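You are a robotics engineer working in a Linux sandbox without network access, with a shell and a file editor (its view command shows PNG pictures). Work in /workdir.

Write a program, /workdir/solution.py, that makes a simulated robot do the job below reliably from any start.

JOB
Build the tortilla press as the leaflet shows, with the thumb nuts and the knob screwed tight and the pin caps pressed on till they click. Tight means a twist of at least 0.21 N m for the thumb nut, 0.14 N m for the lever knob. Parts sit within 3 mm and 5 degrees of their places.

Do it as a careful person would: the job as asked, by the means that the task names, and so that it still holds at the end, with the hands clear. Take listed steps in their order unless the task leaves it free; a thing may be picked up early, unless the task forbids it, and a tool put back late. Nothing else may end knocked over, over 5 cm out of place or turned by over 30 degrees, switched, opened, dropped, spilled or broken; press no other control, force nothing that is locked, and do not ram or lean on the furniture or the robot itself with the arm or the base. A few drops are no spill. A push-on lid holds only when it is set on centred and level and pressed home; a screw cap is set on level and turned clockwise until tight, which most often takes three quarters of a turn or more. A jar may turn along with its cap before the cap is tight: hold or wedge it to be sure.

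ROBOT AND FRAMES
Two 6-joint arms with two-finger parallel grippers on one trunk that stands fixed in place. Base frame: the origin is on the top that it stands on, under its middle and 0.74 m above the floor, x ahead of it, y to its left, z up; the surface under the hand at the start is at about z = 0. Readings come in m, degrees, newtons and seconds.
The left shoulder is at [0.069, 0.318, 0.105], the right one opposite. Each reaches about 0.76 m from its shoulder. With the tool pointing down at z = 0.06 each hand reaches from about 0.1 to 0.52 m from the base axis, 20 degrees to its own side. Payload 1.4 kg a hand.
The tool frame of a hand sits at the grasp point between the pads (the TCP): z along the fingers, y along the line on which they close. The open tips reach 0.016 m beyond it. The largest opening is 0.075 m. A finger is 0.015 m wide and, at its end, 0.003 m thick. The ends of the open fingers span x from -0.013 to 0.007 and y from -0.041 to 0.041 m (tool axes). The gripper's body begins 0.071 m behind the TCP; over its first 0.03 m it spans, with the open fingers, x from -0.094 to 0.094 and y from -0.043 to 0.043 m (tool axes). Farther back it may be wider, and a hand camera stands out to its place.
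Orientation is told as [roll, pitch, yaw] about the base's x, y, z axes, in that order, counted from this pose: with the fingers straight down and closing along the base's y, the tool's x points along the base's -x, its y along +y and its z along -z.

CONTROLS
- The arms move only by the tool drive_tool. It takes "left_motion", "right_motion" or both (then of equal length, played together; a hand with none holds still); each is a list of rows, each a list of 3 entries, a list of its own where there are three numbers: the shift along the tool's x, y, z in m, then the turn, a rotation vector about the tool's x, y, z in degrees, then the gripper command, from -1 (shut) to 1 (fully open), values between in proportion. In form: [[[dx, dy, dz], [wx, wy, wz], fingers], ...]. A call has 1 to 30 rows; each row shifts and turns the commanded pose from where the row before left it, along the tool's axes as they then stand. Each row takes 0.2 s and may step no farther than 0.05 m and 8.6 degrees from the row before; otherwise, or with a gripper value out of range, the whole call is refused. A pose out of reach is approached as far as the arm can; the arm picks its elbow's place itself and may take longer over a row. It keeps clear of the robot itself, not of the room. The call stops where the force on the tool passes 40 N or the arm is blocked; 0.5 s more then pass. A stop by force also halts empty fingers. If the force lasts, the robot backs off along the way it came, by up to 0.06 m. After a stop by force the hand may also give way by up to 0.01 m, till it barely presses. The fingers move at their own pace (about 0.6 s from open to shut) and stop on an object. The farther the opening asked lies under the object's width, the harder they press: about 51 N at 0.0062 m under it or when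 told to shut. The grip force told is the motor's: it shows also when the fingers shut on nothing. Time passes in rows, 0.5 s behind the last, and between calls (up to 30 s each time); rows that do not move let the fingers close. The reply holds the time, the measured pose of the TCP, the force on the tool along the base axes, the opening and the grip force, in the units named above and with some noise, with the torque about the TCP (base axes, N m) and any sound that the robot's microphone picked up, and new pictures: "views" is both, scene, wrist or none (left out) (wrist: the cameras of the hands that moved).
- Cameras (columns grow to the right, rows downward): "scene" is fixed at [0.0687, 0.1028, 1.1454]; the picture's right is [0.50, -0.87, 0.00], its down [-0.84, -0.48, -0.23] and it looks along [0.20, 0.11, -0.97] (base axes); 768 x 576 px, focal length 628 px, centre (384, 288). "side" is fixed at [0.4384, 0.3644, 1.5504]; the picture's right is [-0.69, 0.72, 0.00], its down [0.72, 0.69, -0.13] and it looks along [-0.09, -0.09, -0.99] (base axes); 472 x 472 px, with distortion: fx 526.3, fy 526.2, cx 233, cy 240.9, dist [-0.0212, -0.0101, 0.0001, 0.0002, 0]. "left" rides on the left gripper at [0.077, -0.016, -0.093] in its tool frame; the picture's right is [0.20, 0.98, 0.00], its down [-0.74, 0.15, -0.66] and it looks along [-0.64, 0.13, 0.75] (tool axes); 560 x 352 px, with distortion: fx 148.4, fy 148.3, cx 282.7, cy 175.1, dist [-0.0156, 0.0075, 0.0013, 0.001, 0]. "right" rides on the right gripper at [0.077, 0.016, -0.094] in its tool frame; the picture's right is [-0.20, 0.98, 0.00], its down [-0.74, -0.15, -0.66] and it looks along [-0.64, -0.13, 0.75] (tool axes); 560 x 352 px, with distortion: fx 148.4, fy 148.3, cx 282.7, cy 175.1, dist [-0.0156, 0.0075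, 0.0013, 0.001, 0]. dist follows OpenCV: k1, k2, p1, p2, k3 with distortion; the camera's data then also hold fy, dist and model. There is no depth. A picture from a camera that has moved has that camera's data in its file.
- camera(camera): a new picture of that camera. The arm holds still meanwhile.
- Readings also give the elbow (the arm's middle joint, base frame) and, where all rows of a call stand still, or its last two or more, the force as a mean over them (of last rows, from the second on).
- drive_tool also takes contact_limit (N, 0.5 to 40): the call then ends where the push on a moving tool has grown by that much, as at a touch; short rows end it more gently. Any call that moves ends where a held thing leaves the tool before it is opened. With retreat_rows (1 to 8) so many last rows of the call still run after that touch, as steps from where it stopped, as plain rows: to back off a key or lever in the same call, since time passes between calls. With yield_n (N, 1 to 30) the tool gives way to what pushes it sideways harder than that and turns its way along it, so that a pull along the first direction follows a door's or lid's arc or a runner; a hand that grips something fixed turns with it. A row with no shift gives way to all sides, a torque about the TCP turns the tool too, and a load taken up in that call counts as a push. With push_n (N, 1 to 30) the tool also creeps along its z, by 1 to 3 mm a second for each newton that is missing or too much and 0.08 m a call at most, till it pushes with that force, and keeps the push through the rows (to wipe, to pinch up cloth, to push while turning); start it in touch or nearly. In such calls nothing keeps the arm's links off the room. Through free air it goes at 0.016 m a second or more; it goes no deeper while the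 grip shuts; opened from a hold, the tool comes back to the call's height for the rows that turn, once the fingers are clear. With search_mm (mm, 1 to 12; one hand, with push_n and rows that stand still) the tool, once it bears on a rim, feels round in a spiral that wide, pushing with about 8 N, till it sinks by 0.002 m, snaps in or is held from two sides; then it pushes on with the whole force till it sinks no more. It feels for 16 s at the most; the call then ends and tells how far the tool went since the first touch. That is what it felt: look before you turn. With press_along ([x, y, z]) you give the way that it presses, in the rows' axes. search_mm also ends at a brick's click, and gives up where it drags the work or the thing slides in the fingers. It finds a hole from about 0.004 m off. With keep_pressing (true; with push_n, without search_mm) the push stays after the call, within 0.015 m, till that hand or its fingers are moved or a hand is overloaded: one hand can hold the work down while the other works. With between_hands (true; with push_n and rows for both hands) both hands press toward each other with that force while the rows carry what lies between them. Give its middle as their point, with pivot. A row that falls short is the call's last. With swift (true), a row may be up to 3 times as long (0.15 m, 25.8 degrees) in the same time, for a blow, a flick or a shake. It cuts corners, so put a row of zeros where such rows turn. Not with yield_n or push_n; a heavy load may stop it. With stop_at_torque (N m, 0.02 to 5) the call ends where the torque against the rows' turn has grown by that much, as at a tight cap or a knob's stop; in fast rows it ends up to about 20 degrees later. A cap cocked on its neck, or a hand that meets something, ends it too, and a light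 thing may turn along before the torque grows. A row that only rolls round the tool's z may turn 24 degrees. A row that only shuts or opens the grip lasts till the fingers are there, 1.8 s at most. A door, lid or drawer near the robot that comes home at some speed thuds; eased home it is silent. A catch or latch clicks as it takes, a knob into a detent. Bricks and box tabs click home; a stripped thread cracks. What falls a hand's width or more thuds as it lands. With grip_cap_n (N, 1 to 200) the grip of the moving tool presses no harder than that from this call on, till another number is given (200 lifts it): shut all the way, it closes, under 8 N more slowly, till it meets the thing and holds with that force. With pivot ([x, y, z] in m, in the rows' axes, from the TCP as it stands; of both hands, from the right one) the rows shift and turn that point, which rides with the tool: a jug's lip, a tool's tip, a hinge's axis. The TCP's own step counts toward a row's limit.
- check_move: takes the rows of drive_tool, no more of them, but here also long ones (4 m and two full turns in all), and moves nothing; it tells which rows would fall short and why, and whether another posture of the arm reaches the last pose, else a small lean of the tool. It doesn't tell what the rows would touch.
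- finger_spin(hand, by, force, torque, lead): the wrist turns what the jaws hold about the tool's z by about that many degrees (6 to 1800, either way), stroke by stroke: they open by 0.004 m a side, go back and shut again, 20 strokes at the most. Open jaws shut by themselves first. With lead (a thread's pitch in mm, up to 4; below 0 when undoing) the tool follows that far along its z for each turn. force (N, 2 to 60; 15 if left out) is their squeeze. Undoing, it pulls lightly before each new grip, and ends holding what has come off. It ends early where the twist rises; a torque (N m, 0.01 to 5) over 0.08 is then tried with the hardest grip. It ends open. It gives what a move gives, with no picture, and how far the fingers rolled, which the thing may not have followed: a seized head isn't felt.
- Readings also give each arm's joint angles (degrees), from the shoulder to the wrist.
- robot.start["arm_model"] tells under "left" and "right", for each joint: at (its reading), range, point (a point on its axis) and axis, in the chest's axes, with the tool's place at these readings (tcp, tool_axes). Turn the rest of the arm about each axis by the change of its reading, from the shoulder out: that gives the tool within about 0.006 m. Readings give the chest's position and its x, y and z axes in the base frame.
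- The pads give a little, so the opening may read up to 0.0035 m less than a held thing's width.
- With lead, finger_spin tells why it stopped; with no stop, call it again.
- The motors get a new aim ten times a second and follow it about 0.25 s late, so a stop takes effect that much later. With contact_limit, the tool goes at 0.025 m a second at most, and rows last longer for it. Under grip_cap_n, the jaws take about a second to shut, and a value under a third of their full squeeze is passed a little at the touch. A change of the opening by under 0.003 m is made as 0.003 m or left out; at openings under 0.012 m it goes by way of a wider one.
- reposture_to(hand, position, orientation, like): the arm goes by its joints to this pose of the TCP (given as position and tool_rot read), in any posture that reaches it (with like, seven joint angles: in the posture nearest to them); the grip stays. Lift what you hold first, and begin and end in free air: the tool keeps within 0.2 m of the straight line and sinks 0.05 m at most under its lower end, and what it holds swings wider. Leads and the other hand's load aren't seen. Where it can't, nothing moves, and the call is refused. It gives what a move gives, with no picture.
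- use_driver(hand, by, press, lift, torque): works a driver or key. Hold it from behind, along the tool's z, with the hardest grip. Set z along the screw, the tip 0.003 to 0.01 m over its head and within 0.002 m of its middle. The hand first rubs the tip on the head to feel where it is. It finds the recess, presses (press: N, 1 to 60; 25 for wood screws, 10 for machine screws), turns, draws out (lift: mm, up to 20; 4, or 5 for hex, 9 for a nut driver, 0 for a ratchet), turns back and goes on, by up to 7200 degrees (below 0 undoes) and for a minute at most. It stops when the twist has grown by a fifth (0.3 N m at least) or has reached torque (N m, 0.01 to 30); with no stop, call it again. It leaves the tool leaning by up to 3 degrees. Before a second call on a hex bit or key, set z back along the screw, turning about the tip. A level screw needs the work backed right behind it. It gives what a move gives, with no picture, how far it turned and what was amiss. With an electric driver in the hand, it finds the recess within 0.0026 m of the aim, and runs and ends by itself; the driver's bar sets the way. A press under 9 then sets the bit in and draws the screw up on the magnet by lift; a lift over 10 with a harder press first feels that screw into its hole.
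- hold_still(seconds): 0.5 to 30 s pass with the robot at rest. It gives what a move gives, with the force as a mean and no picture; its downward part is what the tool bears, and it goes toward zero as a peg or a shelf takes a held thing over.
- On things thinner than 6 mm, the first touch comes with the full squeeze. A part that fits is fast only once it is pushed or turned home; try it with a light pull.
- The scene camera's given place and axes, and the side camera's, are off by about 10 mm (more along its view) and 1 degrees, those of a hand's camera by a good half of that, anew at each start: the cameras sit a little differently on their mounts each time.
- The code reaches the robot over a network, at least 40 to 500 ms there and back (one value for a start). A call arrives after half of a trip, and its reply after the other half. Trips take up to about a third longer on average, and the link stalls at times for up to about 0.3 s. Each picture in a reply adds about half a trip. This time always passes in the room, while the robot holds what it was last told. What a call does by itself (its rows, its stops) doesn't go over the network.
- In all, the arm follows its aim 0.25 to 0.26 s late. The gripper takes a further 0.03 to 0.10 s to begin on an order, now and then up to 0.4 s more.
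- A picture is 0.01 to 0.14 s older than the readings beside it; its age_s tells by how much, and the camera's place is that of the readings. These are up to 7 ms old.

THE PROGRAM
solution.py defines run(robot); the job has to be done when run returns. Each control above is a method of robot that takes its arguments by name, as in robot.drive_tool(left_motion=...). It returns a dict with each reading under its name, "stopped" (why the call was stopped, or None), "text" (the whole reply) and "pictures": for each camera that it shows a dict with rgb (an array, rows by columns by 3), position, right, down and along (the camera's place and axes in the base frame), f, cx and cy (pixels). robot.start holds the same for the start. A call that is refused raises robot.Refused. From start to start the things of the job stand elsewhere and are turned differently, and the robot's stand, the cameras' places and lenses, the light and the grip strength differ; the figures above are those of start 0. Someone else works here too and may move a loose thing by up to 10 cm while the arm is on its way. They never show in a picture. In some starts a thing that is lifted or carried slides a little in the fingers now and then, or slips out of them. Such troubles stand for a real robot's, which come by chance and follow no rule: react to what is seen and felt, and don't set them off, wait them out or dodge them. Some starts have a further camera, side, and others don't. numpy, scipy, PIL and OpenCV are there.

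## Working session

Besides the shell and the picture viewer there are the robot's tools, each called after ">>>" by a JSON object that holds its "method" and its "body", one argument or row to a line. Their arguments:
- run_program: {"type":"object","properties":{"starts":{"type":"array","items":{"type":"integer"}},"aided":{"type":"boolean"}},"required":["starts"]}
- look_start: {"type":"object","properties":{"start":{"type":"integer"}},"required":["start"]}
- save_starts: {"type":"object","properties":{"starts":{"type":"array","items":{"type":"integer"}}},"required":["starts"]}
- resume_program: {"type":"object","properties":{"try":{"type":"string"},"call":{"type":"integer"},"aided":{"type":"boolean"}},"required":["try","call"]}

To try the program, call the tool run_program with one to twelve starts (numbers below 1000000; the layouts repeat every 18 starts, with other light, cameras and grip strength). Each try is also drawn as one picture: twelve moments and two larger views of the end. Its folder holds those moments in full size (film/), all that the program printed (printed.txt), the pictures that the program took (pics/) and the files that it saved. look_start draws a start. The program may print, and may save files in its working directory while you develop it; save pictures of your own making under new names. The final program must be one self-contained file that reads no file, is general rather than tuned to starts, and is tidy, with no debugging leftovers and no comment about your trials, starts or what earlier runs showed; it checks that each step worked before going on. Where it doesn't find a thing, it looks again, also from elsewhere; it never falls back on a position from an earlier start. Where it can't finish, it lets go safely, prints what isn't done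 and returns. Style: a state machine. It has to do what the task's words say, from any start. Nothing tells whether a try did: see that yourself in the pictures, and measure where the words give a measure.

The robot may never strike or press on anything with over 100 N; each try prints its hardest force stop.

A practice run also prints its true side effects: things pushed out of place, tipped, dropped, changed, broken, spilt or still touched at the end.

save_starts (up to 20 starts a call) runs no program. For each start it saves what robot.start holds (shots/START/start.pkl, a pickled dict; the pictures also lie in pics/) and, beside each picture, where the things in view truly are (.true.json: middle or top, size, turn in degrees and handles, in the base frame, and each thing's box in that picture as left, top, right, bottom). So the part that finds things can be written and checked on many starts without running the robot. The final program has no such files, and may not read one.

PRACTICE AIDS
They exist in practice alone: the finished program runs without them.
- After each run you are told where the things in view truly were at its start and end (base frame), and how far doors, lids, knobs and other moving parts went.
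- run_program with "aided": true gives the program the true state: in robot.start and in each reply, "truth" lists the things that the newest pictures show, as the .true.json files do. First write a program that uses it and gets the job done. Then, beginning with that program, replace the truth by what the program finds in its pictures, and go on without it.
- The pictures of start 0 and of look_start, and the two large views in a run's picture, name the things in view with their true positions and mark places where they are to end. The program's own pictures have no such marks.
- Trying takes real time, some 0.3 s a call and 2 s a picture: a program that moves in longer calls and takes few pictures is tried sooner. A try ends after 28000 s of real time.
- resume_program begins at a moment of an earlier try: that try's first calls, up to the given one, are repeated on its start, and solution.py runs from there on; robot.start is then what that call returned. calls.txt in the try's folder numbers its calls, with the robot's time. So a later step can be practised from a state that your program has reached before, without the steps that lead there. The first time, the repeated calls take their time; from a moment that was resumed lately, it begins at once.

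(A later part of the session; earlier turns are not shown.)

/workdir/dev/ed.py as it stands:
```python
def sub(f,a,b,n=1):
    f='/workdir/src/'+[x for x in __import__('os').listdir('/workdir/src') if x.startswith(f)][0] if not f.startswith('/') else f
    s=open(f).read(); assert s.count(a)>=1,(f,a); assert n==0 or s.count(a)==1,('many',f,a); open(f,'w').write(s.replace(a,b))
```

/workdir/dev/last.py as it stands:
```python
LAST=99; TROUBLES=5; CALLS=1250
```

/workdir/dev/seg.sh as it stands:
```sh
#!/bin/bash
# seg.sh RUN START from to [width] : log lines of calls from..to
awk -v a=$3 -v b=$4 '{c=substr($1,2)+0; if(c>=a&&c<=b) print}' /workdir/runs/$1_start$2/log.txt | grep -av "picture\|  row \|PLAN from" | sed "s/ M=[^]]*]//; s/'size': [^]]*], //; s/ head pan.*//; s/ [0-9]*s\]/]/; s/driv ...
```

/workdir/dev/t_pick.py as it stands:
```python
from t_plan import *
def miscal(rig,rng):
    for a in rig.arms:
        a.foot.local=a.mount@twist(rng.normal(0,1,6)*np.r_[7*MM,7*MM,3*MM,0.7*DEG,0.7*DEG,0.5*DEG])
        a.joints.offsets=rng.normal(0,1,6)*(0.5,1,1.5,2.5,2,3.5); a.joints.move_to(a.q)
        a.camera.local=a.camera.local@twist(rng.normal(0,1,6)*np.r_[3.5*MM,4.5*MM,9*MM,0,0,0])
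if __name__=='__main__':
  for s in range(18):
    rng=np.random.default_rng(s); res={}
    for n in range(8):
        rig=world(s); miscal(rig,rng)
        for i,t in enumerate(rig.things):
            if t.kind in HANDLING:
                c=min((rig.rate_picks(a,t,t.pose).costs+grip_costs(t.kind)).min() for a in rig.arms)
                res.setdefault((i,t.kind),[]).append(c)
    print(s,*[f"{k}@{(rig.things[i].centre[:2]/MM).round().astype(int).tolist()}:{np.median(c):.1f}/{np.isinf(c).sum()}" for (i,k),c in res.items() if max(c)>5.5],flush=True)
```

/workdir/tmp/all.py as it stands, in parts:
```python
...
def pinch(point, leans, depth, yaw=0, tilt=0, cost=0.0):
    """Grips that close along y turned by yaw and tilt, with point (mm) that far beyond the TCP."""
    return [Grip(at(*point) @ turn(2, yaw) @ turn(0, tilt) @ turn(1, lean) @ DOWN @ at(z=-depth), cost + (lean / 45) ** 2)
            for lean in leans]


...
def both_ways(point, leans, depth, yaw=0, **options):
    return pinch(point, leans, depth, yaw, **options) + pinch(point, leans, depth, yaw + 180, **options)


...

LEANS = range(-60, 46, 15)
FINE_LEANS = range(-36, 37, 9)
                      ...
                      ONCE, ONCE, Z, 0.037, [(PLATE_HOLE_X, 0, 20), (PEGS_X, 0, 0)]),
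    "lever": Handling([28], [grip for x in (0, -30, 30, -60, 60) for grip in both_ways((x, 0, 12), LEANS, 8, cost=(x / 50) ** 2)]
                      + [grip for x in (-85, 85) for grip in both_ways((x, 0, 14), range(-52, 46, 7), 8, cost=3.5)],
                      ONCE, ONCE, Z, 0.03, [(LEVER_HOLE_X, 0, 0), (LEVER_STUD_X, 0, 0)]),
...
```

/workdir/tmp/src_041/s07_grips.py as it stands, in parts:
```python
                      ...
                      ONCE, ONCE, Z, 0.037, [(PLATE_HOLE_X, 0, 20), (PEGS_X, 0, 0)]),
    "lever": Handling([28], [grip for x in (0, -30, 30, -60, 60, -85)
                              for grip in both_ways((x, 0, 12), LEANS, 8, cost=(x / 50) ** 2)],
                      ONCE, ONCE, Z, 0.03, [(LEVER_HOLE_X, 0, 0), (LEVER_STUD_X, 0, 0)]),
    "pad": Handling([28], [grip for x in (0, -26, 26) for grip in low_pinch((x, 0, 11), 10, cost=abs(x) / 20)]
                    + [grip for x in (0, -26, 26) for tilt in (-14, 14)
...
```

```bash
cd /workdir/dev; export OMP_NUM_THREADS=1; python - <<'E'
from ed import *
sub('s07','''[grip for x in (0, -30, 30, -60, 60) for grip in both_ways((x, 0, 12), LEANS, 8, cost=(x / 50) ** 2)]
                      + [grip for x in (-85, 85) for grip in both_ways((x, 0, 14), range(-52, 46, 7), 8, cost=3.5)],''',
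'''[grip for x in (0, -30, 30, -60, 60, -85)
                              for grip in both_ways((x, 0, 12), LEANS, 8, cost=(x / 50) ** 2)]
                      + [grip for x in (60, 85, 108) for end, yaw in ((-x, 0), (x, 180))
                         for grip in pinch((end, 0, 14), range(-48, -27, 4), 8, yaw, cost=1 + (x / 50) ** 2)],''')
sub('s07','LEANS = range(-60, 46, 15)','LEANS = (-60, -52, -45, -37, -30, -15, 0, 15, 30, 45)')
E
python t_80.py | sed -n '/picks/p;/---/q'; python t_pick2.py 8 lever; python t_plan.py 8 0 2; bash build.sh last.py x16.py
```

```text
left picks 4 0.32429696963366733 puts 31 0.0026434216243370044
right picks 0 inf puts 0 inf
8 8s fork:L0.2 hinge:L0.3 nut:L0.0(l120@18) nut:L0.0(l156@18) nut:L0.0(l180@9) nut:L0.1/(l180@9) plate:~L3.0L0.1 pin:L0.4 cap:R6.0 pad:~R0.6L0.2 lever:~L4.1L0.6 pin:L0.3 cap:R5.1 knob:L0.1(l132@15)
0 6s fork:L4.0/ hinge:L3.4 nut:L0.0(l132@18) nut:L0.0(l144@18) nut:L0.0(l180@9) nut:L0.7<17>(l180@9) plate:L0.0/ pin:L0.5 cap:R7.3 pad:L0.1 lever:L1.2 pin:L0.4 cap:R3.4 knob:L0.1(l132@30)
2 7s fork:L0.2 hinge:~L1.2/L3.4 nut:L0.1(l120@27) nut:L0.0(l156@18) nut:L0.0(l180@9) nut:R0.7(l144@18) plate:L0.1 pin:L0.6 cap:R5.9 pad:R2.6 lever:L0.2 pin:L0.6 cap:R2.0 knob:~R1.1L0.4(l132@30)
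2981 solution.py
```

>>> {"method": "run_program", "body": {
  "starts": [74,78,80,85,86,89,90,91,92,93,94,95],
  "aided": true
}}

```text
start 74: the program ran to its end; ended at 2925 s after 952 calls; force stops 0; side effects: none; picture: runs/042_start74/film.png
truly, at the start (base frame, m): press base middle [0.382, 0.164, 0.021], turned -89.0 degrees; hinge bracket middle [0.159, 0.399, 0.025], turned -73.0 degrees; lever bracket middle [0.156, 0.111, 0.046], turned -82.0 degrees; pressing plate middle [0.445, 0.494, 0.031], turned -98.0 degrees; pivot pin middle [0.296, 0.312, 0.011], turned 42.0 degrees; wear pad middle [0.487, -0.115, 0.009], turned 86.0 degrees; press lever middle [0.212, -0.158, 0.017], turned -122.0 degrees; pivot pin middle [0.356, 0.32, 0.011], turned 42.0 degrees; thumb nut middle [0.289, -0.015, 0.008], turned 81.0 degrees; thumb nut middle [0.488, 0.315, 0.008], turned 30.0 degrees; thumb nut middle [0.084, 0.149, 0.008], turned 67.0 degrees; thumb nut middle [0.492, -0.247, 0.008], turned 59.0 degrees; pin cap middle [0.445, 0.025, 0.011], turned -3.0 degrees; pin cap middle [0.417, -0.041, 0.011], turned -16.0 degrees; lever knob middle [0.567, -0.136, 0.017], turned -39.0 degrees; pin rest middle [0.328, 0.305, 0.007], turned -82.0 degrees
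truly, at the end (base frame, m): press base middle [0.382, 0.164, 0.021], turned -90.0 degrees; hinge bracket middle [0.5, 0.164, 0.05], turned -90.0 degrees; lever bracket middle [0.265, 0.163, 0.072], turned -90.0 degrees; pressing plate middle [0.403, 0.164, 0.057], turned -90.0 degrees; pivot pin middle [0.499, 0.167, 0.061], turned 0.0 degrees; wear pad middle [0.372, 0.163, 0.085], turned 0.0 degrees; press lever middle [0.374, 0.165, 0.11], turned -90.0 degrees; pivot pin middle [0.264, 0.167, 0.103], turned -179.0 degrees; thumb nut middle [0.264, 0.106, 0.037], turned 80.0 degrees; thumb nut middle [0.499, 0.233, 0.037], turned -13.0 degrees; thumb nut middle [0.263, 0.22, 0.037], turned 135.0 degrees; thumb nut middle [0.5, 0.097, 0.037], turned 75.0 degrees; pin cap middle [0.264, 0.135, 0.103], turned -180.0 degrees; pin cap middle [0.499, 0.136, 0.061], turned 0.0 degrees; lever knob middle [0.48, 0.165, 0.132], turned -1.0 degrees
lever bracket: done
hinge bracket: done
thumb nut 1: done
thumb nut 2: done
thumb nut 3: done
thumb nut 4: done
plate: the plate slipped out of the fingers
plate: done
hinge pin: done
hinge cap: done
wear pad: done
lever: done
lever pin: done
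lever cap: done
knob: done
The tortilla press is built.

start 78: the program ran to its end; ended at 3010 s after 1016 calls; force stops 0; side effects: none; picture: runs/042_start78/film.png
truly, at the start (base frame, m): press base middle [0.365, -0.045, 0.021], turned -90.0 degrees; hinge bracket middle [0.098, 0.13, 0.025], turned -179.0 degrees; lever bracket middle [0.339, -0.306, 0.046], turned 89.0 degrees; pressing plate middle [0.545, 0.386, 0.031], turned -18.0 degrees; pivot pin middle [0.315, 0.15, 0.011], turned 30.0 degrees; wear pad middle [0.203, -0.248, 0.009], turned -31.0 degrees; press lever middle [0.323, -0.529, 0.017], turned 67.0 degrees; pivot pin middle [0.375, 0.147, 0.011], turned 30.0 degrees; thumb nut middle [0.332, 0.293, 0.008], turned -10.0 degrees; thumb nut middle [0.449, 0.118, 0.008], turned -14.0 degrees; thumb nut middle [0.449, -0.247, 0.008], turned 88.0 degrees; thumb nut middle [0.561, -0.43, 0.008], turned -166.0 degrees; pin cap middle [0.289, -0.215, 0.011], turned -31.0 degrees; pin cap middle [0.404, -0.182, 0.011], turned -35.0 degrees; lever knob middle [0.458, -0.41, 0.017], turned -22.0 degrees; pin rest middle [0.344, 0.137, 0.007], turned -93.0 degrees
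truly, at the end (base frame, m): press base middle [0.366, -0.045, 0.021], turned -90.0 degrees; hinge bracket middle [0.484, -0.046, 0.051], turned 91.0 degrees; lever bracket middle [0.248, -0.045, 0.072], turned 90.0 degrees; pressing plate middle [0.386, -0.045, 0.057], turned -90.0 degrees; pivot pin middle [0.484, -0.043, 0.061], turned 0.0 degrees; wear pad middle [0.356, -0.045, 0.085], turned 0.0 degrees; press lever middle [0.359, -0.046, 0.11], turned -90.0 degrees; pivot pin middle [0.249, -0.043, 0.103], turned 0.0 degrees; thumb nut middle [0.248, -0.101, 0.037], turned -92.0 degrees; thumb nut middle [0.484, 0.023, 0.037], turned -29.0 degrees; thumb nut middle [0.248, 0.013, 0.037], turned 128.0 degrees; thumb nut middle [0.484, -0.113, 0.037], turned -164.0 degrees; pin cap middle [0.484, -0.074, 0.061], turned -180.0 degrees; pin cap middle [0.249, -0.074, 0.103], turned -180.0 degrees; lever knob middle [0.465, -0.046, 0.132], turned 27.0 degrees
lever bracket: done
hinge bracket: done
thumb nut 1: done
thumb nut 2: done
thumb nut 3: done
thumb nut 4: done
plate: done
hinge pin: done
hinge cap: done
wear pad: done
lever: done
lever pin: done
lever cap: done
knob: done
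The tortilla press is built.

start 80: the program ran to its end; ended at 2581 s after 934 calls; force stops 0; side effects: none; picture: runs/042_start80/film.png
truly, at the start (base frame, m): press base middle [0.349, 0.255, 0.021], turned -90.0 degrees; hinge bracket middle [0.259, 0.54, 0.025], turned -141.0 degrees; lever bracket middle [0.086, 0.119, 0.046], turned -77.0 degrees; pressing plate middle [0.533, 0.668, 0.031], turned -109.0 degrees; pivot pin middle [0.361, 0.42, 0.011], turned 37.0 degrees; wear pad middle [0.433, -0.176, 0.009], turned -176.0 degrees; press lever middle [0.608, -0.11, 0.017], turned 32.0 degrees; pivot pin middle [0.421, 0.423, 0.011], turned 37.0 degrees; thumb nut middle [0.258, 0.426, 0.008], turned -168.0 degrees; thumb nut middle [0.499, 0.421, 0.008], turned 150.0 degrees; thumb nut middle [0.455, 0.041, 0.008], turned -146.0 degrees; thumb nut middle [0.287, 0.019, 0.008], turned -173.0 degrees; pin cap middle [0.352, 0.086, 0.011], turned -43.0 degrees; pin cap middle [0.462, 0.087, 0.011], turned -10.0 degrees; lever knob middle [0.395, 0.039, 0.017], turned -85.0 degrees; pin rest middle [0.391, 0.41, 0.007], turned -87.0 degrees
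truly, at the end (base frame, m): press base middle [0.348, 0.256, 0.021], turned -90.0 degrees; hinge bracket middle [0.466, 0.254, 0.051], turned 90.0 degrees; lever bracket middle [0.23, 0.256, 0.072], turned -90.0 degrees; pressing plate middle [0.37, 0.255, 0.057], turned -90.0 degrees; pivot pin middle [0.467, 0.258, 0.061], turned 0.0 degrees; wear pad middle [0.339, 0.255, 0.085], turned -180.0 degrees; press lever middle [0.34, 0.255, 0.11], turned -90.0 degrees; pivot pin middle [0.231, 0.259, 0.103], turned -1.0 degrees; thumb nut middle [0.231, 0.313, 0.037], turned -173.0 degrees; thumb nut middle [0.467, 0.323, 0.037], turned 116.0 degrees; thumb nut middle [0.466, 0.187, 0.037], turned -150.0 degrees; thumb nut middle [0.23, 0.199, 0.037], turned 167.0 degrees; pin cap middle [0.467, 0.226, 0.061], turned 0.0 degrees; pin cap middle [0.231, 0.228, 0.103], turned -177.0 degrees; lever knob middle [0.446, 0.254, 0.132], turned -48.0 degrees; pin rest middle [0.391, 0.41, 0.007], turned -87.0 degrees
lever bracket: done
hinge bracket: done
thumb nut 1: done
thumb nut 2: done
thumb nut 3: done
thumb nut 4: done
plate: done
hinge pin: done
hinge cap: done
wear pad: done
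lever: done
lever pin: done
lever cap: done
knob: done
The tortilla press is built.

start 85: the program ran to its end; ended at 306 s after 103 calls; force stops 0; side effects: press hinge bracket is still touched; picture: runs/042_start85/film.png
truly, at the start (base frame, m): press base middle [0.311, 0.042, 0.021], turned -84.0 degrees; hinge bracket middle [0.194, 0.382, 0.025], turned -180.0 degrees; lever bracket middle [0.233, -0.162, 0.046], turned -6.0 degrees; pressing plate middle [0.459, 0.417, 0.031], turned -88.0 degrees; pivot pin middle [0.376, 0.227, 0.011], turned 50.0 degrees; wear pad middle [0.299, -0.251, 0.009], turned 5.0 degrees; press lever middle [0.261, -0.462, 0.017], turned 143.0 degrees; pivot pin middle [0.433, 0.244, 0.011], turned 50.0 degrees; thumb nut middle [0.205, 0.195, 0.008], turned 153.0 degrees; thumb nut middle [0.509, 0.155, 0.008], turned 55.0 degrees; thumb nut middle [0.118, -0.195, 0.008], turned -166.0 degrees; thumb nut middle [0.407, -0.22, 0.008], turned -107.0 degrees; pin cap middle [0.261, -0.109, 0.011], turned -24.0 degrees; pin cap middle [0.374, -0.132, 0.011], turned -42.0 degrees; lever knob middle [0.474, -0.286, 0.017], turned 180.0 degrees; pin rest middle [0.408, 0.225, 0.007], turned -73.0 degrees
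truly, at the end (base frame, m): press base middle [0.311, 0.042, 0.021], turned -84.0 degrees; hinge bracket middle [0.163, 0.368, 0.03], turned -180.0 degrees; lever bracket middle [0.193, 0.029, 0.072], turned -84.0 degrees; pressing plate middle [0.459, 0.417, 0.031], turned -88.0 degrees; pivot pin middle [0.376, 0.227, 0.011], turned 50.0 degrees; wear pad middle [0.299, -0.251, 0.009], turned 5.0 degrees; press lever middle [0.261, -0.462, 0.017], turned 143.0 degrees; pivot pin middle [0.433, 0.244, 0.011], turned 50.0 degrees; thumb nut middle [0.205, 0.195, 0.008], turned 153.0 degrees; thumb nut middle [0.509, 0.155, 0.008], turned 55.0 degrees; thumb nut middle [0.118, -0.195, 0.008], turned -166.0 degrees; thumb nut middle [0.407, -0.22, 0.008], turned -107.0 degrees; pin cap middle [0.261, -0.109, 0.011], turned -24.0 degrees; pin cap middle [0.374, -0.132, 0.011], turned -42.0 degrees; lever knob middle [0.474, -0.286, 0.017], turned 180.0 degrees; pin rest middle [0.408, 0.225, 0.007], turned -73.0 degrees
lever bracket: done
hinge bracket: no free way for the left arm
hinge bracket: no free way for the left arm
hinge bracket: no free way for the left arm
hinge bracket: no free way for the left arm

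start 86: the program ran to its end; ended at 2353 s after 919 calls; force stops 0; side effects: none; picture: runs/042_start86/film.png
truly, at the start (base frame, m): press base middle [0.369, 0.242, 0.021], turned -90.0 degrees; hinge bracket middle [0.145, 0.527, 0.025], turned -135.0 degrees; lever bracket middle [0.332, -0.095, 0.046], turned -147.0 degrees; pressing plate middle [0.389, 0.592, 0.031], turned -74.0 degrees; pivot pin middle [0.31, 0.404, 0.011], turned 41.0 degrees; wear pad middle [0.294, 0.063, 0.009], turned 93.0 degrees; press lever middle [0.55, -0.182, 0.017], turned 163.0 degrees; pivot pin middle [0.37, 0.411, 0.011], turned 41.0 degrees; thumb nut middle [0.074, 0.169, 0.008], turned -68.0 degrees; thumb nut middle [0.423, 0.407, 0.008], turned 44.0 degrees; thumb nut middle [0.171, 0.367, 0.008], turned 93.0 degrees; thumb nut middle [0.178, 0.182, 0.008], turned 18.0 degrees; pin cap middle [0.415, 0.063, 0.011], turned -36.0 degrees; pin cap middle [0.424, 0.107, 0.011], turned 2.0 degrees; lever knob middle [0.183, 0.101, 0.017], turned -73.0 degrees; pin rest middle [0.341, 0.397, 0.007], turned -83.0 degrees
truly, at the end (base frame, m): press base middle [0.369, 0.242, 0.021], turned -90.0 degrees; hinge bracket middle [0.486, 0.241, 0.05], turned 90.0 degrees; lever bracket middle [0.251, 0.242, 0.072], turned -90.0 degrees; pressing plate middle [0.39, 0.241, 0.057], turned -90.0 degrees; pivot pin middle [0.486, 0.244, 0.061], turned -1.0 degrees; wear pad middle [0.359, 0.241, 0.085], turned -180.0 degrees; press lever middle [0.36, 0.242, 0.11], turned -90.0 degrees; pivot pin middle [0.251, 0.245, 0.103], turned 0.0 degrees; thumb nut middle [0.487, 0.174, 0.037], turned -135.0 degrees; thumb nut middle [0.251, 0.298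, 0.037], turned 45.0 degrees; thumb nut middle [0.487, 0.31, 0.037], turned 3.0 degrees; thumb nut middle [0.251, 0.184, 0.037], turned -32.0 degrees; pin cap middle [0.486, 0.212, 0.061], turned -1.0 degrees; pin cap middle [0.251, 0.214, 0.103], turned 0.0 degrees; lever knob middle [0.467, 0.242, 0.132], turned -22.0 degrees; pin rest middle [0.341, 0.397, 0.007], turned -83.0 degrees
lever bracket: done
hinge bracket: done
thumb nut 1: done
thumb nut 2: done
thumb nut 3: done
thumb nut 4: done
plate: done
hinge pin: done
hinge cap: done
wear pad: done
lever: done
lever pin: done
lever cap: done
knob: done
The tortilla press is built.

start 89: the program ran to its end; ended at 1711 s after 713 calls; force stops 0; side effects: none; picture: runs/042_start89/film.png
truly, at the start (base frame, m): press base middle [0.361, 0.238, 0.021], turned -93.0 degrees; hinge bracket middle [0.187, 0.519, 0.025], turned -30.0 degrees; lever bracket middle [0.136, -0.068, 0.046], turned 97.0 degrees; pressing plate middle [0.454, 0.619, 0.031], turned 2.0 degrees; pivot pin middle [0.329, 0.42, 0.011], turned 25.0 degrees; wear pad middle [0.354, -0.06, 0.009], turned -18.0 degrees; press lever middle [0.367, -0.238, 0.017], turned -126.0 degrees; pivot pin middle [0.389, 0.411, 0.011], turned 25.0 degrees; thumb nut middle [0.136, 0.189, 0.008], turned -96.0 degrees; thumb nut middle [0.451, 0.461, 0.008], turned -73.0 degrees; thumb nut middle [0.479, 0.045, 0.008], turned -172.0 degrees; thumb nut middle [0.267, 0.04, 0.008], turned -105.0 degrees; pin cap middle [0.356, 0.078, 0.011], turned -20.0 degrees; pin cap middle [0.402, 0.072, 0.011], turned -40.0 degrees; lever knob middle [0.496, -0.048, 0.017], turned -126.0 degrees; pin rest middle [0.357, 0.405, 0.007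], turned -98.0 degrees
truly, at the end (base frame, m): press base middle [0.361, 0.238, 0.021], turned -93.0 degrees; hinge bracket middle [0.479, 0.233, 0.051], turned -94.0 degrees; lever bracket middle [0.243, 0.245, 0.072], turned -93.0 degrees; pressing plate middle [0.454, 0.619, 0.031], turned 2.0 degrees; pivot pin middle [0.329, 0.42, 0.011], turned 25.0 degrees; wear pad middle [0.354, -0.06, 0.009], turned -18.0 degrees; press lever middle [0.367, -0.238, 0.017], turned -126.0 degrees; pivot pin middle [0.389, 0.411, 0.011], turned 25.0 degrees; thumb nut middle [0.475, 0.165, 0.038], turned 8.0 degrees; thumb nut middle [0.24, 0.188, 0.037], turned -171.0 degrees; thumb nut middle [0.482, 0.3, 0.037], turned -165.0 degrees; thumb nut middle [0.246, 0.301, 0.037], turned -24.0 degrees; pin cap middle [0.356, 0.078, 0.011], turned -20.0 degrees; pin cap middle [0.402, 0.072, 0.011], turned -40.0 degrees; lever knob middle [0.496, -0.048, 0.017], turned -126.0 degrees
lever bracket: the fork slipped out of the fingers
lever bracket: done
hinge bracket: done
thumb nut 1: done
thumb nut 2: the nut slipped out of the fingers
thumb nut 2: done
thumb nut 3: done
thumb nut 4: the fingers closed to 0.0142 m on the nut
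thumb nut 4: no nut is to be found

start 90: the program ran to its end; ended at 2614 s after 1035 calls; force stops 0; side effects: none; picture: runs/042_start90/film.png
truly, at the start (base frame, m): press base middle [0.37, 0.25, 0.021], turned -91.0 degrees; hinge bracket middle [0.162, 0.366, 0.025], turned -104.0 degrees; lever bracket middle [0.341, -0.159, 0.046], turned -69.0 degrees; pressing plate middle [0.347, 0.669, 0.031], turned -42.0 degrees; pivot pin middle [0.359, 0.415, 0.011], turned 58.0 degrees; wear pad middle [0.125, -0.096, 0.009], turned -30.0 degrees; press lever middle [0.53, -0.119, 0.017], turned -110.0 degrees; pivot pin middle [0.414, 0.44, 0.011], turned 58.0 degrees; thumb nut middle [0.142, 0.226, 0.008], turned -70.0 degrees; thumb nut middle [0.489, 0.38, 0.008], turned -109.0 degrees; thumb nut middle [0.274, 0.102, 0.008], turned -142.0 degrees; thumb nut middle [0.338, 0.037, 0.008], turned 151.0 degrees; pin cap middle [0.459, 0.111, 0.011], turned -25.0 degrees; pin cap middle [0.358, 0.126, 0.011], turned -25.0 degrees; lever knob middle [0.086, 0.078, 0.017], turned -128.0 degrees; pin rest middle [0.391, 0.418, 0.007], turned -66.0 degrees
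truly, at the end (base frame, m): press base middle [0.369, 0.249, 0.021], turned -90.0 degrees; hinge bracket middle [0.488, 0.249, 0.051], turned -90.0 degrees; lever bracket middle [0.251, 0.25, 0.072], turned -90.0 degrees; pressing plate middle [0.39, 0.249, 0.057], turned -90.0 degrees; pivot pin middle [0.487, 0.253, 0.061], turned 0.0 degrees; wear pad middle [0.358, 0.249, 0.085], turned 0.0 degrees; press lever middle [0.362, 0.25, 0.11], turned -90.0 degrees; pivot pin middle [0.252, 0.253, 0.103], turned 0.0 degrees; thumb nut middle [0.487, 0.18, 0.037], turned -60.0 degrees; thumb nut middle [0.488, 0.316, 0.037], turned -130.0 degrees; thumb nut middle [0.251, 0.193, 0.037], turned -162.0 degrees; thumb nut middle [0.252, 0.307, 0.037], turned -133.0 degrees; pin cap middle [0.252, 0.222, 0.103], turned 0.0 degrees; pin cap middle [0.487, 0.221, 0.061], turned 0.0 degrees; lever knob middle [0.468, 0.249, 0.132], turned -46.0 degrees; pin rest middle [0.391, 0.418, 0.007], turned -66.0 degrees
lever bracket: done
hinge bracket: done
thumb nut 1: done
thumb nut 2: done
thumb nut 3: done
thumb nut 4: done
plate: done
hinge pin: done
hinge cap: done
wear pad: done
lever: done
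lever pin: done
lever cap: done
knob: the right arm did not get through: it fell short
knob: done
The tortilla press is built.

start 91: the program ran to its end; ended at 2296 s after 803 calls; force stops 0; side effects: none; picture: runs/042_start91/film.png
truly, at the start (base frame, m): press base middle [0.366, -0.252, 0.021], turned -81.0 degrees; hinge bracket middle [0.184, -0.089, 0.025], turned 177.0 degrees; lever bracket middle [0.128, -0.477, 0.046], turned 133.0 degrees; pressing plate middle [0.47, 0.142, 0.031], turned -73.0 degrees; pivot pin middle [0.321, -0.054, 0.011], turned 45.0 degrees; wear pad middle [0.147, -0.26, 0.009], turned -79.0 degrees; press lever middle [0.519, -0.637, 0.017], turned 15.0 degrees; pivot pin middle [0.38, -0.042, 0.011], turned 45.0 degrees; thumb nut middle [0.469, -0.031, 0.008], turned 79.0 degrees; thumb nut middle [0.192, 0.006, 0.008], turned -84.0 degrees; thumb nut middle [0.425, -0.512, 0.008], turned 156.0 degrees; thumb nut middle [0.161, -0.379, 0.008], turned -85.0 degrees; pin cap middle [0.257, -0.4, 0.011], turned -3.0 degrees; pin cap middle [0.473, -0.414, 0.011], turned -25.0 degrees; lever knob middle [0.237, -0.461, 0.017], turned 1.0 degrees; pin rest middle [0.352, -0.059, 0.007], turned -79.0 degrees
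truly, at the end (base frame, m): press base middle [0.366, -0.252, 0.021], turned -81.0 degrees; hinge bracket middle [0.483, -0.233, 0.051], turned 99.0 degrees; lever bracket middle [0.249, -0.27, 0.072], turned -81.0 degrees; pressing plate middle [0.386, -0.248, 0.057], turned -81.0 degrees; pivot pin middle [0.482, -0.229, 0.061], turned 9.0 degrees; wear pad middle [0.356, -0.254, 0.085], turned -171.0 degrees; press lever middle [0.357, -0.253, 0.11], turned -81.0 degrees; pivot pin middle [0.249, -0.268, 0.104], turned 7.0 degrees; thumb nut middle [0.472, -0.167, 0.037], turned 56.0 degrees; thumb nut middle [0.24, -0.214, 0.037], turned -126.0 degrees; thumb nut middle [0.258, -0.326, 0.037], turned 114.0 degrees; thumb nut middle [0.493, -0.301, 0.037], turned 160.0 degrees; pin cap middle [0.257, -0.4, 0.011], turned -3.0 degrees; pin cap middle [0.487, -0.26, 0.061], turned 9.0 degrees; lever knob middle [0.237, -0.461, 0.017], turned 1.0 degrees
lever bracket: done
hinge bracket: done
thumb nut 1: done
thumb nut 2: done
thumb nut 3: done
thumb nut 4: done
plate: done
hinge pin: done
hinge cap: done
wear pad: done
lever: done
lever pin: done
lever cap: no grip takes the cap to its place
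lever cap: no grip takes the cap to its place
lever cap: no grip takes the cap to its place
lever cap: no grip takes the cap to its place

start 92: the program ran to its end; ended at 2698 s after 928 calls; force stops 0; side effects: none; picture: runs/042_start92/film.png
truly, at the start (base frame, m): press base middle [0.382, 0.164, 0.021], turned -89.0 degrees; hinge bracket middle [0.159, 0.399, 0.025], turned -73.0 degrees; lever bracket middle [0.156, 0.111, 0.046], turned -82.0 degrees; pressing plate middle [0.445, 0.494, 0.031], turned -98.0 degrees; pivot pin middle [0.296, 0.312, 0.011], turned 42.0 degrees; wear pad middle [0.487, -0.115, 0.009], turned 86.0 degrees; press lever middle [0.212, -0.158, 0.017], turned -122.0 degrees; pivot pin middle [0.356, 0.32, 0.011], turned 42.0 degrees; thumb nut middle [0.289, -0.015, 0.008], turned 81.0 degrees; thumb nut middle [0.488, 0.315, 0.008], turned 30.0 degrees; thumb nut middle [0.084, 0.149, 0.008], turned 67.0 degrees; thumb nut middle [0.492, -0.247, 0.008], turned 59.0 degrees; pin cap middle [0.445, 0.025, 0.011], turned -3.0 degrees; pin cap middle [0.417, -0.041, 0.011], turned -16.0 degrees; lever knob middle [0.567, -0.136, 0.017], turned -39.0 degrees; pin rest middle [0.328, 0.305, 0.007], turned -82.0 degrees
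truly, at the end (base frame, m): press base middle [0.381, 0.164, 0.021], turned -89.0 degrees; hinge bracket middle [0.499, 0.166, 0.051], turned -89.0 degrees; lever bracket middle [0.264, 0.164, 0.072], turned -89.0 degrees; pressing plate middle [0.402, 0.165, 0.057], turned -89.0 degrees; pivot pin middle [0.499, 0.168, 0.061], turned -1.0 degrees; wear pad middle [0.371, 0.164, 0.085], turned 0.0 degrees; press lever middle [0.375, 0.165, 0.11], turned -90.0 degrees; pivot pin middle [0.265, 0.167, 0.103], turned 1.0 degrees; thumb nut middle [0.264, 0.106, 0.037], turned 77.0 degrees; thumb nut middle [0.498, 0.234, 0.037], turned -9.0 degrees; thumb nut middle [0.262, 0.22, 0.037], turned 132.0 degrees; thumb nut middle [0.5, 0.098, 0.037], turned 72.0 degrees; pin cap middle [0.265, 0.136, 0.103], turned 1.0 degrees; pin cap middle [0.498, 0.137, 0.061], turned -1.0 degrees; lever knob middle [0.481, 0.165, 0.132], turned -17.0 degrees
lever bracket: done
hinge bracket: done
thumb nut 1: done
thumb nut 2: done
thumb nut 3: done
thumb nut 4: done
plate: done
hinge pin: done
hinge cap: done
wear pad: done
lever: done
lever pin: done
lever cap: done
knob: done
The tortilla press is built.

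start 93: the program ran to its end; ended at 2736 s after 895 calls; force stops 0; side effects: none; picture: runs/042_start93/film.png
truly, at the start (base frame, m): press base middle [0.35, 0.158, 0.021], turned -87.0 degrees; hinge bracket middle [0.17, 0.425, 0.025], turned 33.0 degrees; lever bracket middle [0.243, -0.15, 0.046], turned -101.0 degrees; pressing plate middle [0.521, 0.602, 0.031], turned -35.0 degrees; pivot pin middle [0.363, 0.34, 0.011], turned 62.0 degrees; wear pad middle [0.156, -0.053, 0.009], turned 156.0 degrees; press lever middle [0.36, -0.177, 0.017], turned -13.0 degrees; pivot pin middle [0.416, 0.368, 0.011], turned 62.0 degrees; thumb nut middle [0.273, -0.029, 0.008], turned 98.0 degrees; thumb nut middle [0.491, 0.373, 0.008], turned 116.0 degrees; thumb nut middle [0.088, 0.062, 0.008], turned 104.0 degrees; thumb nut middle [0.548, -0.271, 0.008], turned 74.0 degrees; pin cap middle [0.295, 0.025, 0.011], turned -55.0 degrees; pin cap middle [0.473, 0.028, 0.011], turned -48.0 degrees; lever knob middle [0.457, -0.079, 0.017], turned 68.0 degrees; pin rest middle [0.395, 0.344, 0.007], turned -62.0 degrees
truly, at the end (base frame, m): press base middle [0.35, 0.159, 0.021], turned -87.0 degrees; hinge bracket middle [0.468, 0.165, 0.051], turned -87.0 degrees; lever bracket middle [0.232, 0.152, 0.072], turned -88.0 degrees; pressing plate middle [0.371, 0.16, 0.057], turned -87.0 degrees; pivot pin middle [0.468, 0.168, 0.061], turned -178.0 degrees; wear pad middle [0.339, 0.16, 0.085], turned -177.0 degrees; press lever middle [0.341, 0.158, 0.11], turned -87.0 degrees; pivot pin middle [0.232, 0.155, 0.103], turned -178.0 degrees; thumb nut middle [0.235, 0.096, 0.037], turned 80.0 degrees; thumb nut middle [0.464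, 0.233, 0.037], turned 101.0 degrees; thumb nut middle [0.229, 0.209, 0.037], turned 169.0 degrees; thumb nut middle [0.471, 0.097, 0.037], turned 96.0 degrees; pin cap middle [0.469, 0.137, 0.061], turned 2.0 degrees; pin cap middle [0.233, 0.124, 0.103], turned -178.0 degrees; lever knob middle [0.448, 0.164, 0.132], turned 94.0 degrees; pin rest middle [0.395, 0.344, 0.007], turned -61.0 degrees
lever bracket: done
hinge bracket: done
thumb nut 1: done
thumb nut 2: done
thumb nut 3: done
thumb nut 4: done
plate: the plate slipped out of the fingers
plate: done
hinge pin: done
hinge cap: done
wear pad: done
lever: done
lever pin: done
lever cap: done
knob: done
The tortilla press is built.

start 94: the program ran to its end; ended at 2638 s after 948 calls; force stops 0; side effects: none; picture: runs/042_start94/film.png
truly, at the start (base frame, m): press base middle [0.365, 0.055, 0.021], turned -90.0 degrees; hinge bracket middle [0.225, 0.415, 0.025], turned 111.0 degrees; lever bracket middle [0.156, -0.19, 0.046], turned -176.0 degrees; pressing plate middle [0.489, 0.477, 0.031], turned 1.0 degrees; pivot pin middle [0.428, 0.251, 0.011], turned 21.0 degrees; wear pad middle [0.372, -0.251, 0.009], turned -128.0 degrees; press lever middle [0.372, -0.432, 0.017], turned 69.0 degrees; pivot pin middle [0.487, 0.238, 0.011], turned 21.0 degrees; thumb nut middle [0.113, 0.098, 0.008], turned 131.0 degrees; thumb nut middle [0.399, -0.151, 0.008], turned -117.0 degrees; thumb nut middle [0.2, -0.133, 0.008], turned -106.0 degrees; thumb nut middle [0.516, -0.252, 0.008], turned 173.0 degrees; pin cap middle [0.231, -0.089, 0.011], turned -30.0 degrees; pin cap middle [0.306, -0.087, 0.011], turned -23.0 degrees; lever knob middle [0.458, -0.12, 0.017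], turned 1.0 degrees; pin rest middle [0.455, 0.234, 0.007], turned -103.0 degrees
truly, at the end (base frame, m): press base middle [0.365, 0.055, 0.021], turned -90.0 degrees; hinge bracket middle [0.483, 0.054, 0.051], turned 91.0 degrees; lever bracket middle [0.248, 0.054, 0.072], turned -90.0 degrees; pressing plate middle [0.386, 0.054, 0.057], turned -90.0 degrees; pivot pin middle [0.483, 0.058, 0.061], turned 1.0 degrees; wear pad middle [0.356, 0.054, 0.085], turned 179.0 degrees; press lever middle [0.356, 0.054, 0.11], turned -90.0 degrees; pivot pin middle [0.248, 0.056, 0.103], turned 0.0 degrees; thumb nut middle [0.247, -0.002, 0.037], turned 123.0 degrees; thumb nut middle [0.483, 0.123, 0.037], turned -101.0 degrees; thumb nut middle [0.247, 0.112, 0.037], turned -118.0 degrees; thumb nut middle [0.483, -0.013, 0.037], turned -177.0 degrees; pin cap middle [0.484, 0.026, 0.061], turned 1.0 degrees; pin cap middle [0.248, 0.025, 0.103], turned 180.0 degrees; lever knob middle [0.463, 0.054, 0.132], turned 34.0 degrees
lever bracket: done
hinge bracket: done
thumb nut 1: done
thumb nut 2: done
thumb nut 3: done
thumb nut 4: done
plate: done
hinge pin: done
hinge cap: done
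wear pad: done
lever: done
lever pin: done
lever cap: done
knob: done
The tortilla press is built.

start 95: the program ran to its end; ended at 2697 s after 956 calls; force stops 0; side effects: none; picture: runs/042_start95/film.png
truly, at the start (base frame, m): press base middle [0.319, -0.004, 0.021], turned -92.0 degrees; hinge bracket middle [0.027, 0.152, 0.025], turned 31.0 degrees; lever bracket middle [0.371, -0.286, 0.046], turned -88.0 degrees; pressing plate middle [0.443, 0.422, 0.031], turned 87.0 degrees; pivot pin middle [0.296, 0.175, 0.011], turned 31.0 degrees; wear pad middle [0.168, -0.345, 0.009], turned -27.0 degrees; press lever middle [0.446, -0.503, 0.017], turned -11.0 degrees; pivot pin middle [0.356, 0.172, 0.011], turned 31.0 degrees; thumb nut middle [0.047, -0.069, 0.008], turned 111.0 degrees; thumb nut middle [0.429, 0.137, 0.008], turned -179.0 degrees; thumb nut middle [0.11, -0.077, 0.008], turned -8.0 degrees; thumb nut middle [0.251, -0.257, 0.008], turned 158.0 degrees; pin cap middle [0.404, -0.176, 0.011], turned -21.0 degrees; pin cap middle [0.355, -0.179, 0.011], turned 4.0 degrees; lever knob middle [0.181, -0.271, 0.017], turned 166.0 degrees; pin rest middle [0.326, 0.162, 0.007], turned -93.0 degrees
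truly, at the end (base frame, m): press base middle [0.319, -0.005, 0.021], turned -92.0 degrees; hinge bracket middle [0.438, -0.009, 0.051], turned -92.0 degrees; lever bracket middle [0.202, 0.0, 0.072], turned -92.0 degrees; pressing plate middle [0.34, -0.006, 0.057], turned -92.0 degrees; wear pad middle [0.309, -0.005, 0.085], turned -2.0 degrees; press lever middle [0.312, -0.004, 0.11], turned -92.0 degrees; pivot pin middle [0.203, 0.003, 0.103], turned -2.0 degrees; thumb nut middle [0.44, 0.059, 0.037], turned 165.0 degrees; thumb nut middle [0.204, 0.057, 0.037], turned -38.0 degrees; thumb nut middle [0.435, -0.077, 0.037], turned 167.0 degrees; pin cap middle [0.437, -0.037, 0.061], turned 178.0 degrees; pin cap middle [0.202, -0.028, 0.103], turned 178.0 degrees; lever knob middle [0.418, -0.008, 0.132], turned 139.0 degrees
lever bracket: done
hinge bracket: no free way for the left arm
hinge bracket: done
thumb nut 1: done
thumb nut 2: done
thumb nut 3: done
thumb nut 4: done
plate: done
hinge pin: done
hinge cap: done
wear pad: done
lever: done
lever pin: done
lever cap: done
knob: done
The tortilla press is built.
```

```bash
cd /workdir; bash dev/sum.sh 042 89; bash dev/sum.sh 042 85; bash dev/seg.sh 042 85 60 103 150 | grep -v " see " | head -70
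```

```text
== 042_start89 [713 1710s]
 64:L0.3
  76 stopped in row 7 (left hand): the held thing left the tool; the commanded pose is now the measured one head pa
  76 FORGET fork [208.06  14.09 119.11]
  76 TROUBLE the fork slipped out of the fingers
    RECOVER 86:L0.4 s-0.3/0.9 L0.9 [leverB] 112:L0.1 s0.6x9/1.8 L1.8 [hingeB] 146:L0.1 s-0.8/0.9 L0.8 T144x17 L1.1 [nut 1] 222:L0.0
  232 stopped in row 1 (left hand): the held thing left the tool; the commanded pose is now the measured one
  232 FORGET nut [128.09 180.33  41.15]
  232 TROUBLE the nut slipped out of the fingers
    RECOVER 256:L0.1 s-0.0/0.5 L0.5 T156x16 L0.2 [nut 2] 336:L0.2 s-0.3/0.6 L0.6 T180x14 L0.3 [nut 3] 421:R3.7 s-0.2/0.8 L0.8
  464 FORGET nut [467.51 153.13  44.01]
  464 TROUBLE the fingers closed to 0.0142 m on the nut
    RECOVER
  589 TROUBLE no nut is to be found
    RECOVER
  712 TROUBLE no nut is to be found
   
== 042_start85 [103 306s]

  28 FORGET hinge [176.2  398.32  24.85]
    34:R0.2 s0.4/0.6 L0.6 [leverB] 79:L0.3
  90 TROUBLE no free way for the left arm
    RECOVER
  93 TROUBLE no free way for the left arm
    RECOVER
  96 TROUBLE no free way for the left arm
    RECOVER
  99 TROUBLE no free way for the left arm
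    RECOVER
  102 TROUBLE no free way for the left arm
   
[60] r n=4 p=[176.48 44.48 104.25] lag=[0.4 -0.7 -0.2] dq=[0.09 0.38 -0.3 0.1 -0.12 -0.06] F=[0.9, 0.4, -0.4] w=45.6/0.0 
[61] r n=6 p=[177.41 44.55 140.52] lag=[1.35 -0.04 1.32] dq=[-0.04 -0.04 -0.1 -0.36 -0.03 -0.08] F=[-0.9, -1.0, -1.4] w=45.6/0.0 
[62] SITS check_seat True 0.6 [-0.23 -0.37 0.15 0.16 0.01 0.1 ]
[62] STATE tick_off lever bracket
[63] hold_still {seconds: 0.5} 
[63] CHECKPOINT tick_off done=1
[63] STATE choose hinge bracket
[64] SCAN found [] missing [hinge] 1.3s
[65] r n=28 p=[83.78 -506.61 311.07] lag=[0.52 2.66 0.28] dq=[0.37 0.08 -0.36 0.46 -0.04 0.3 ] F=[1.6, -2.1, 4.6] w=45.6/0.2 
[66] l n=8 p=[156.05 365.74 132.26] lag=[-0.45 0.45 0.21] dq=[0.77 -0. -0.06 0.02 -0.47 0.54] F=[0.9, 1.3, 2.2] w=75.0/0.0 
[67] SCAN found [] missing [hinge] 0.5s
[68] l n=9 p=[80.11 546.58 310.33] lag=[-1.68 -0.26 -3.02] dq=[0.61 -0.28 0.86 -0.28 -0.37 0.31] F=[-0.5, -2.3, -5.2] w=75.0/0.1 
[69] r n=30 p=[359.57 173.58 190.06] lag=[-0.14 -3.58 2.93] dq=[-0.08 -0.75 1. -0.22 0.06 0.06] F=[2.7, 2.8, 3.2] w=75.0/0.0 
[70] r n=5 p=[200.28 284.02 119.76] lag=[0.28 -0.5 3.8 ] dq=[0.24 0.52 -1.53 0.94 -0.45 -0.01] F=[-3.4, -8.4, -2.4] w=75.0/0.1 
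[71] SCAN found [] missing [hinge] 0.5s
[72] r n=30 p=[229.04 -519.94 326.93] lag=[2.38 0.56 1.17] dq=[0.5 0.35 -0.4 -0.24 0.11 0.08] F=[2.3, -1.2, 2.5] w=75.0/0.1 
[73] r n=5 p=[85.99 -506.79 312.24] lag=[2.82 2.56 1.48] dq=[1.12 -0.13 -0.29 0.1 -0.41 0.7 ] F=[1.2, -1.0, 3.3] w=75.0/0.1 
[74] SCAN found [] missing [hinge] 1.5s
[75] SCAN found [] missing [hinge] 0.9s
[76] l n=25 p=[337.38 365.35 218.07] lag=[-1.37 0.7 4.02] dq=[0.19 -0.52 -0.36 0.28 -0.1 -0.03] F=[2.4, -0.1, 2.5] w=75.0/0.1 
[77] SCAN found [(hinge, [176.0, 399.0])] missing [] 1.1s
[78] l n=13 p=[140.9 411.11 130.87] lag=[1.01 -0.8 -0.92] dq=[-0.89 -0.05 0.23 -0.4 0.35 -0.9 ] F=[1.5, 0.1, 1.7] w=75.0/0.0 
[79] SCAN found [] missing [] 0.8s
[79] MOVE left 0.27 [176.24 399.02 24.82] way [0. 0. 1.] grip [-1. 0. 35. 0. 165. 0.] 7.5s
[79] STATE fetch hinge bracket
[80] l n=18 p=[176.99 398.02 71.43] lag=[1.1 -1.23 1.68] dq=[-0.29 0.32 -0.56 0.53 -0.24 -0.28] F=[1.2, 1.5, 2.5] w=51.0/0.0 
[82] l n=14 p=[175.8 397.21 62.15] lag=[-0.45 -1.46 -0.81] dq=[-0.48 -0.17 0.27 0.05 0.13 -0.35] F=[-1.9, 0.1, 0.0] w=51.0/0.1 
[84] l n=4 p=[176.61 398.08 39.6 ] lag=[0.1 0.02 1.58] dq=[-0.45 -0.38 -0.03 0.4 0.17 -0.44] F=[0.4, -1.7, 0.7] w=51.0/0.0 
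[85] l n=14 p=[176.84 398.95 35.8 ] lag=[0.51 0.54 0.83] dq=[-0.18 -0.06 -0.02 0.11 -0.04 -0.07] F=[-2.3, 1.0, -1.2] w=51.0/0.2 
[86] l n=14 p=[175.97 398.57 34. ] lag=[-0.09 -0.36 -0.97] dq=[-0.24 -0.01 0.22 -0.07 -0.04 -0.35] F=[0.0, -0.3, 0.7] w=51.0/0.2 
[87] l n=14 p=[175.86 398.52 35. ] lag=[-0.49 0.14 0.03] dq=[-0.04 -0.1 0.22 -0.04 -0.15 0.09] F=[0.6, 0.5, 0.3] w=51.0/0.1 
[88] l n=2 p=[176.09 398.65 35.01] lag=[0.2 0.03 0.01] dq=[-0.09 -0.02 0.17 -0.04 -0.13 -0.07] F=[-0.4, -0.5, 0.1] w=37.4/57.7 {grip_cap_n: 200} 
[89] l n=5 p=[146.31 384.99 41.03] lag=[2.18 -0.18 0.99] dq=[-1.02 0.46 0.33 0.13 0.19 -1.04] F=[1.7, -0.2, -2.7] w=37.4/57.8 
[90] STATE fit hinge bracket
[90] TROUBLE no free way for the left arm
[90] STATE recover hinge bracket
[91] l n=2 p=[145.8 385.17 41.05] lag=[1.69 0.03 0.99] dq=[-0.82 0.35 0.37 0.15 0.17 -0.84] F=[1.4, -0.2, -2.3] w=37.4/58.0 
[93] SCAN found [] missing [] 1.1s
[93] STATE set_down hinge bracket
[93] TROUBLE no free way for the left arm
[93] STATE recover hinge bracket
[94] l n=2 p=[145.68 385.2 40.96] lag=[1.59 0.03 0.89] dq=[-0.8 0.33 0.41 0.13 0.16 -0.81] F=[0.9, 0.2, -2.4] w=37.4/58.0 
[96] SCAN found [] missing [] 1.2s
[96] STATE set_down hinge bracket
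[96] TROUBLE no free way for the left arm
[96] STATE recover hinge bracket
[97] l n=2 p=[145.46 385.14 40.87] lag=[1.38 -0.09 0.79] dq=[-0.67 0.33 0.43 0.14 0.07 -0.7 ] F=[1.1, -0.9, -2.1] w=37.4/57.9 
[99] SCAN found [] missing [] 1.1s
[99] STATE set_down hinge bracket
[99] TROUBLE no free way for the left arm
[99] STATE recover hinge bracket
[100] l n=2 p=[145.45 385.17 40.77] lag=[1.38 -0.09 0.69] dq=[-0.67 0.33 0.45 0.12 0.07 -0.7 ] F=[0.0, 0.2, -2.2] w=37.4/57.8 
[102] SCAN found [] missing [] 0.9s
[102] STATE set_down hinge bracket
[102] TROUBLE no free way for the left arm
[102] ABORT
[103] hold_still {seconds: 0.5} 
[103] CHECKPOINT abort
```

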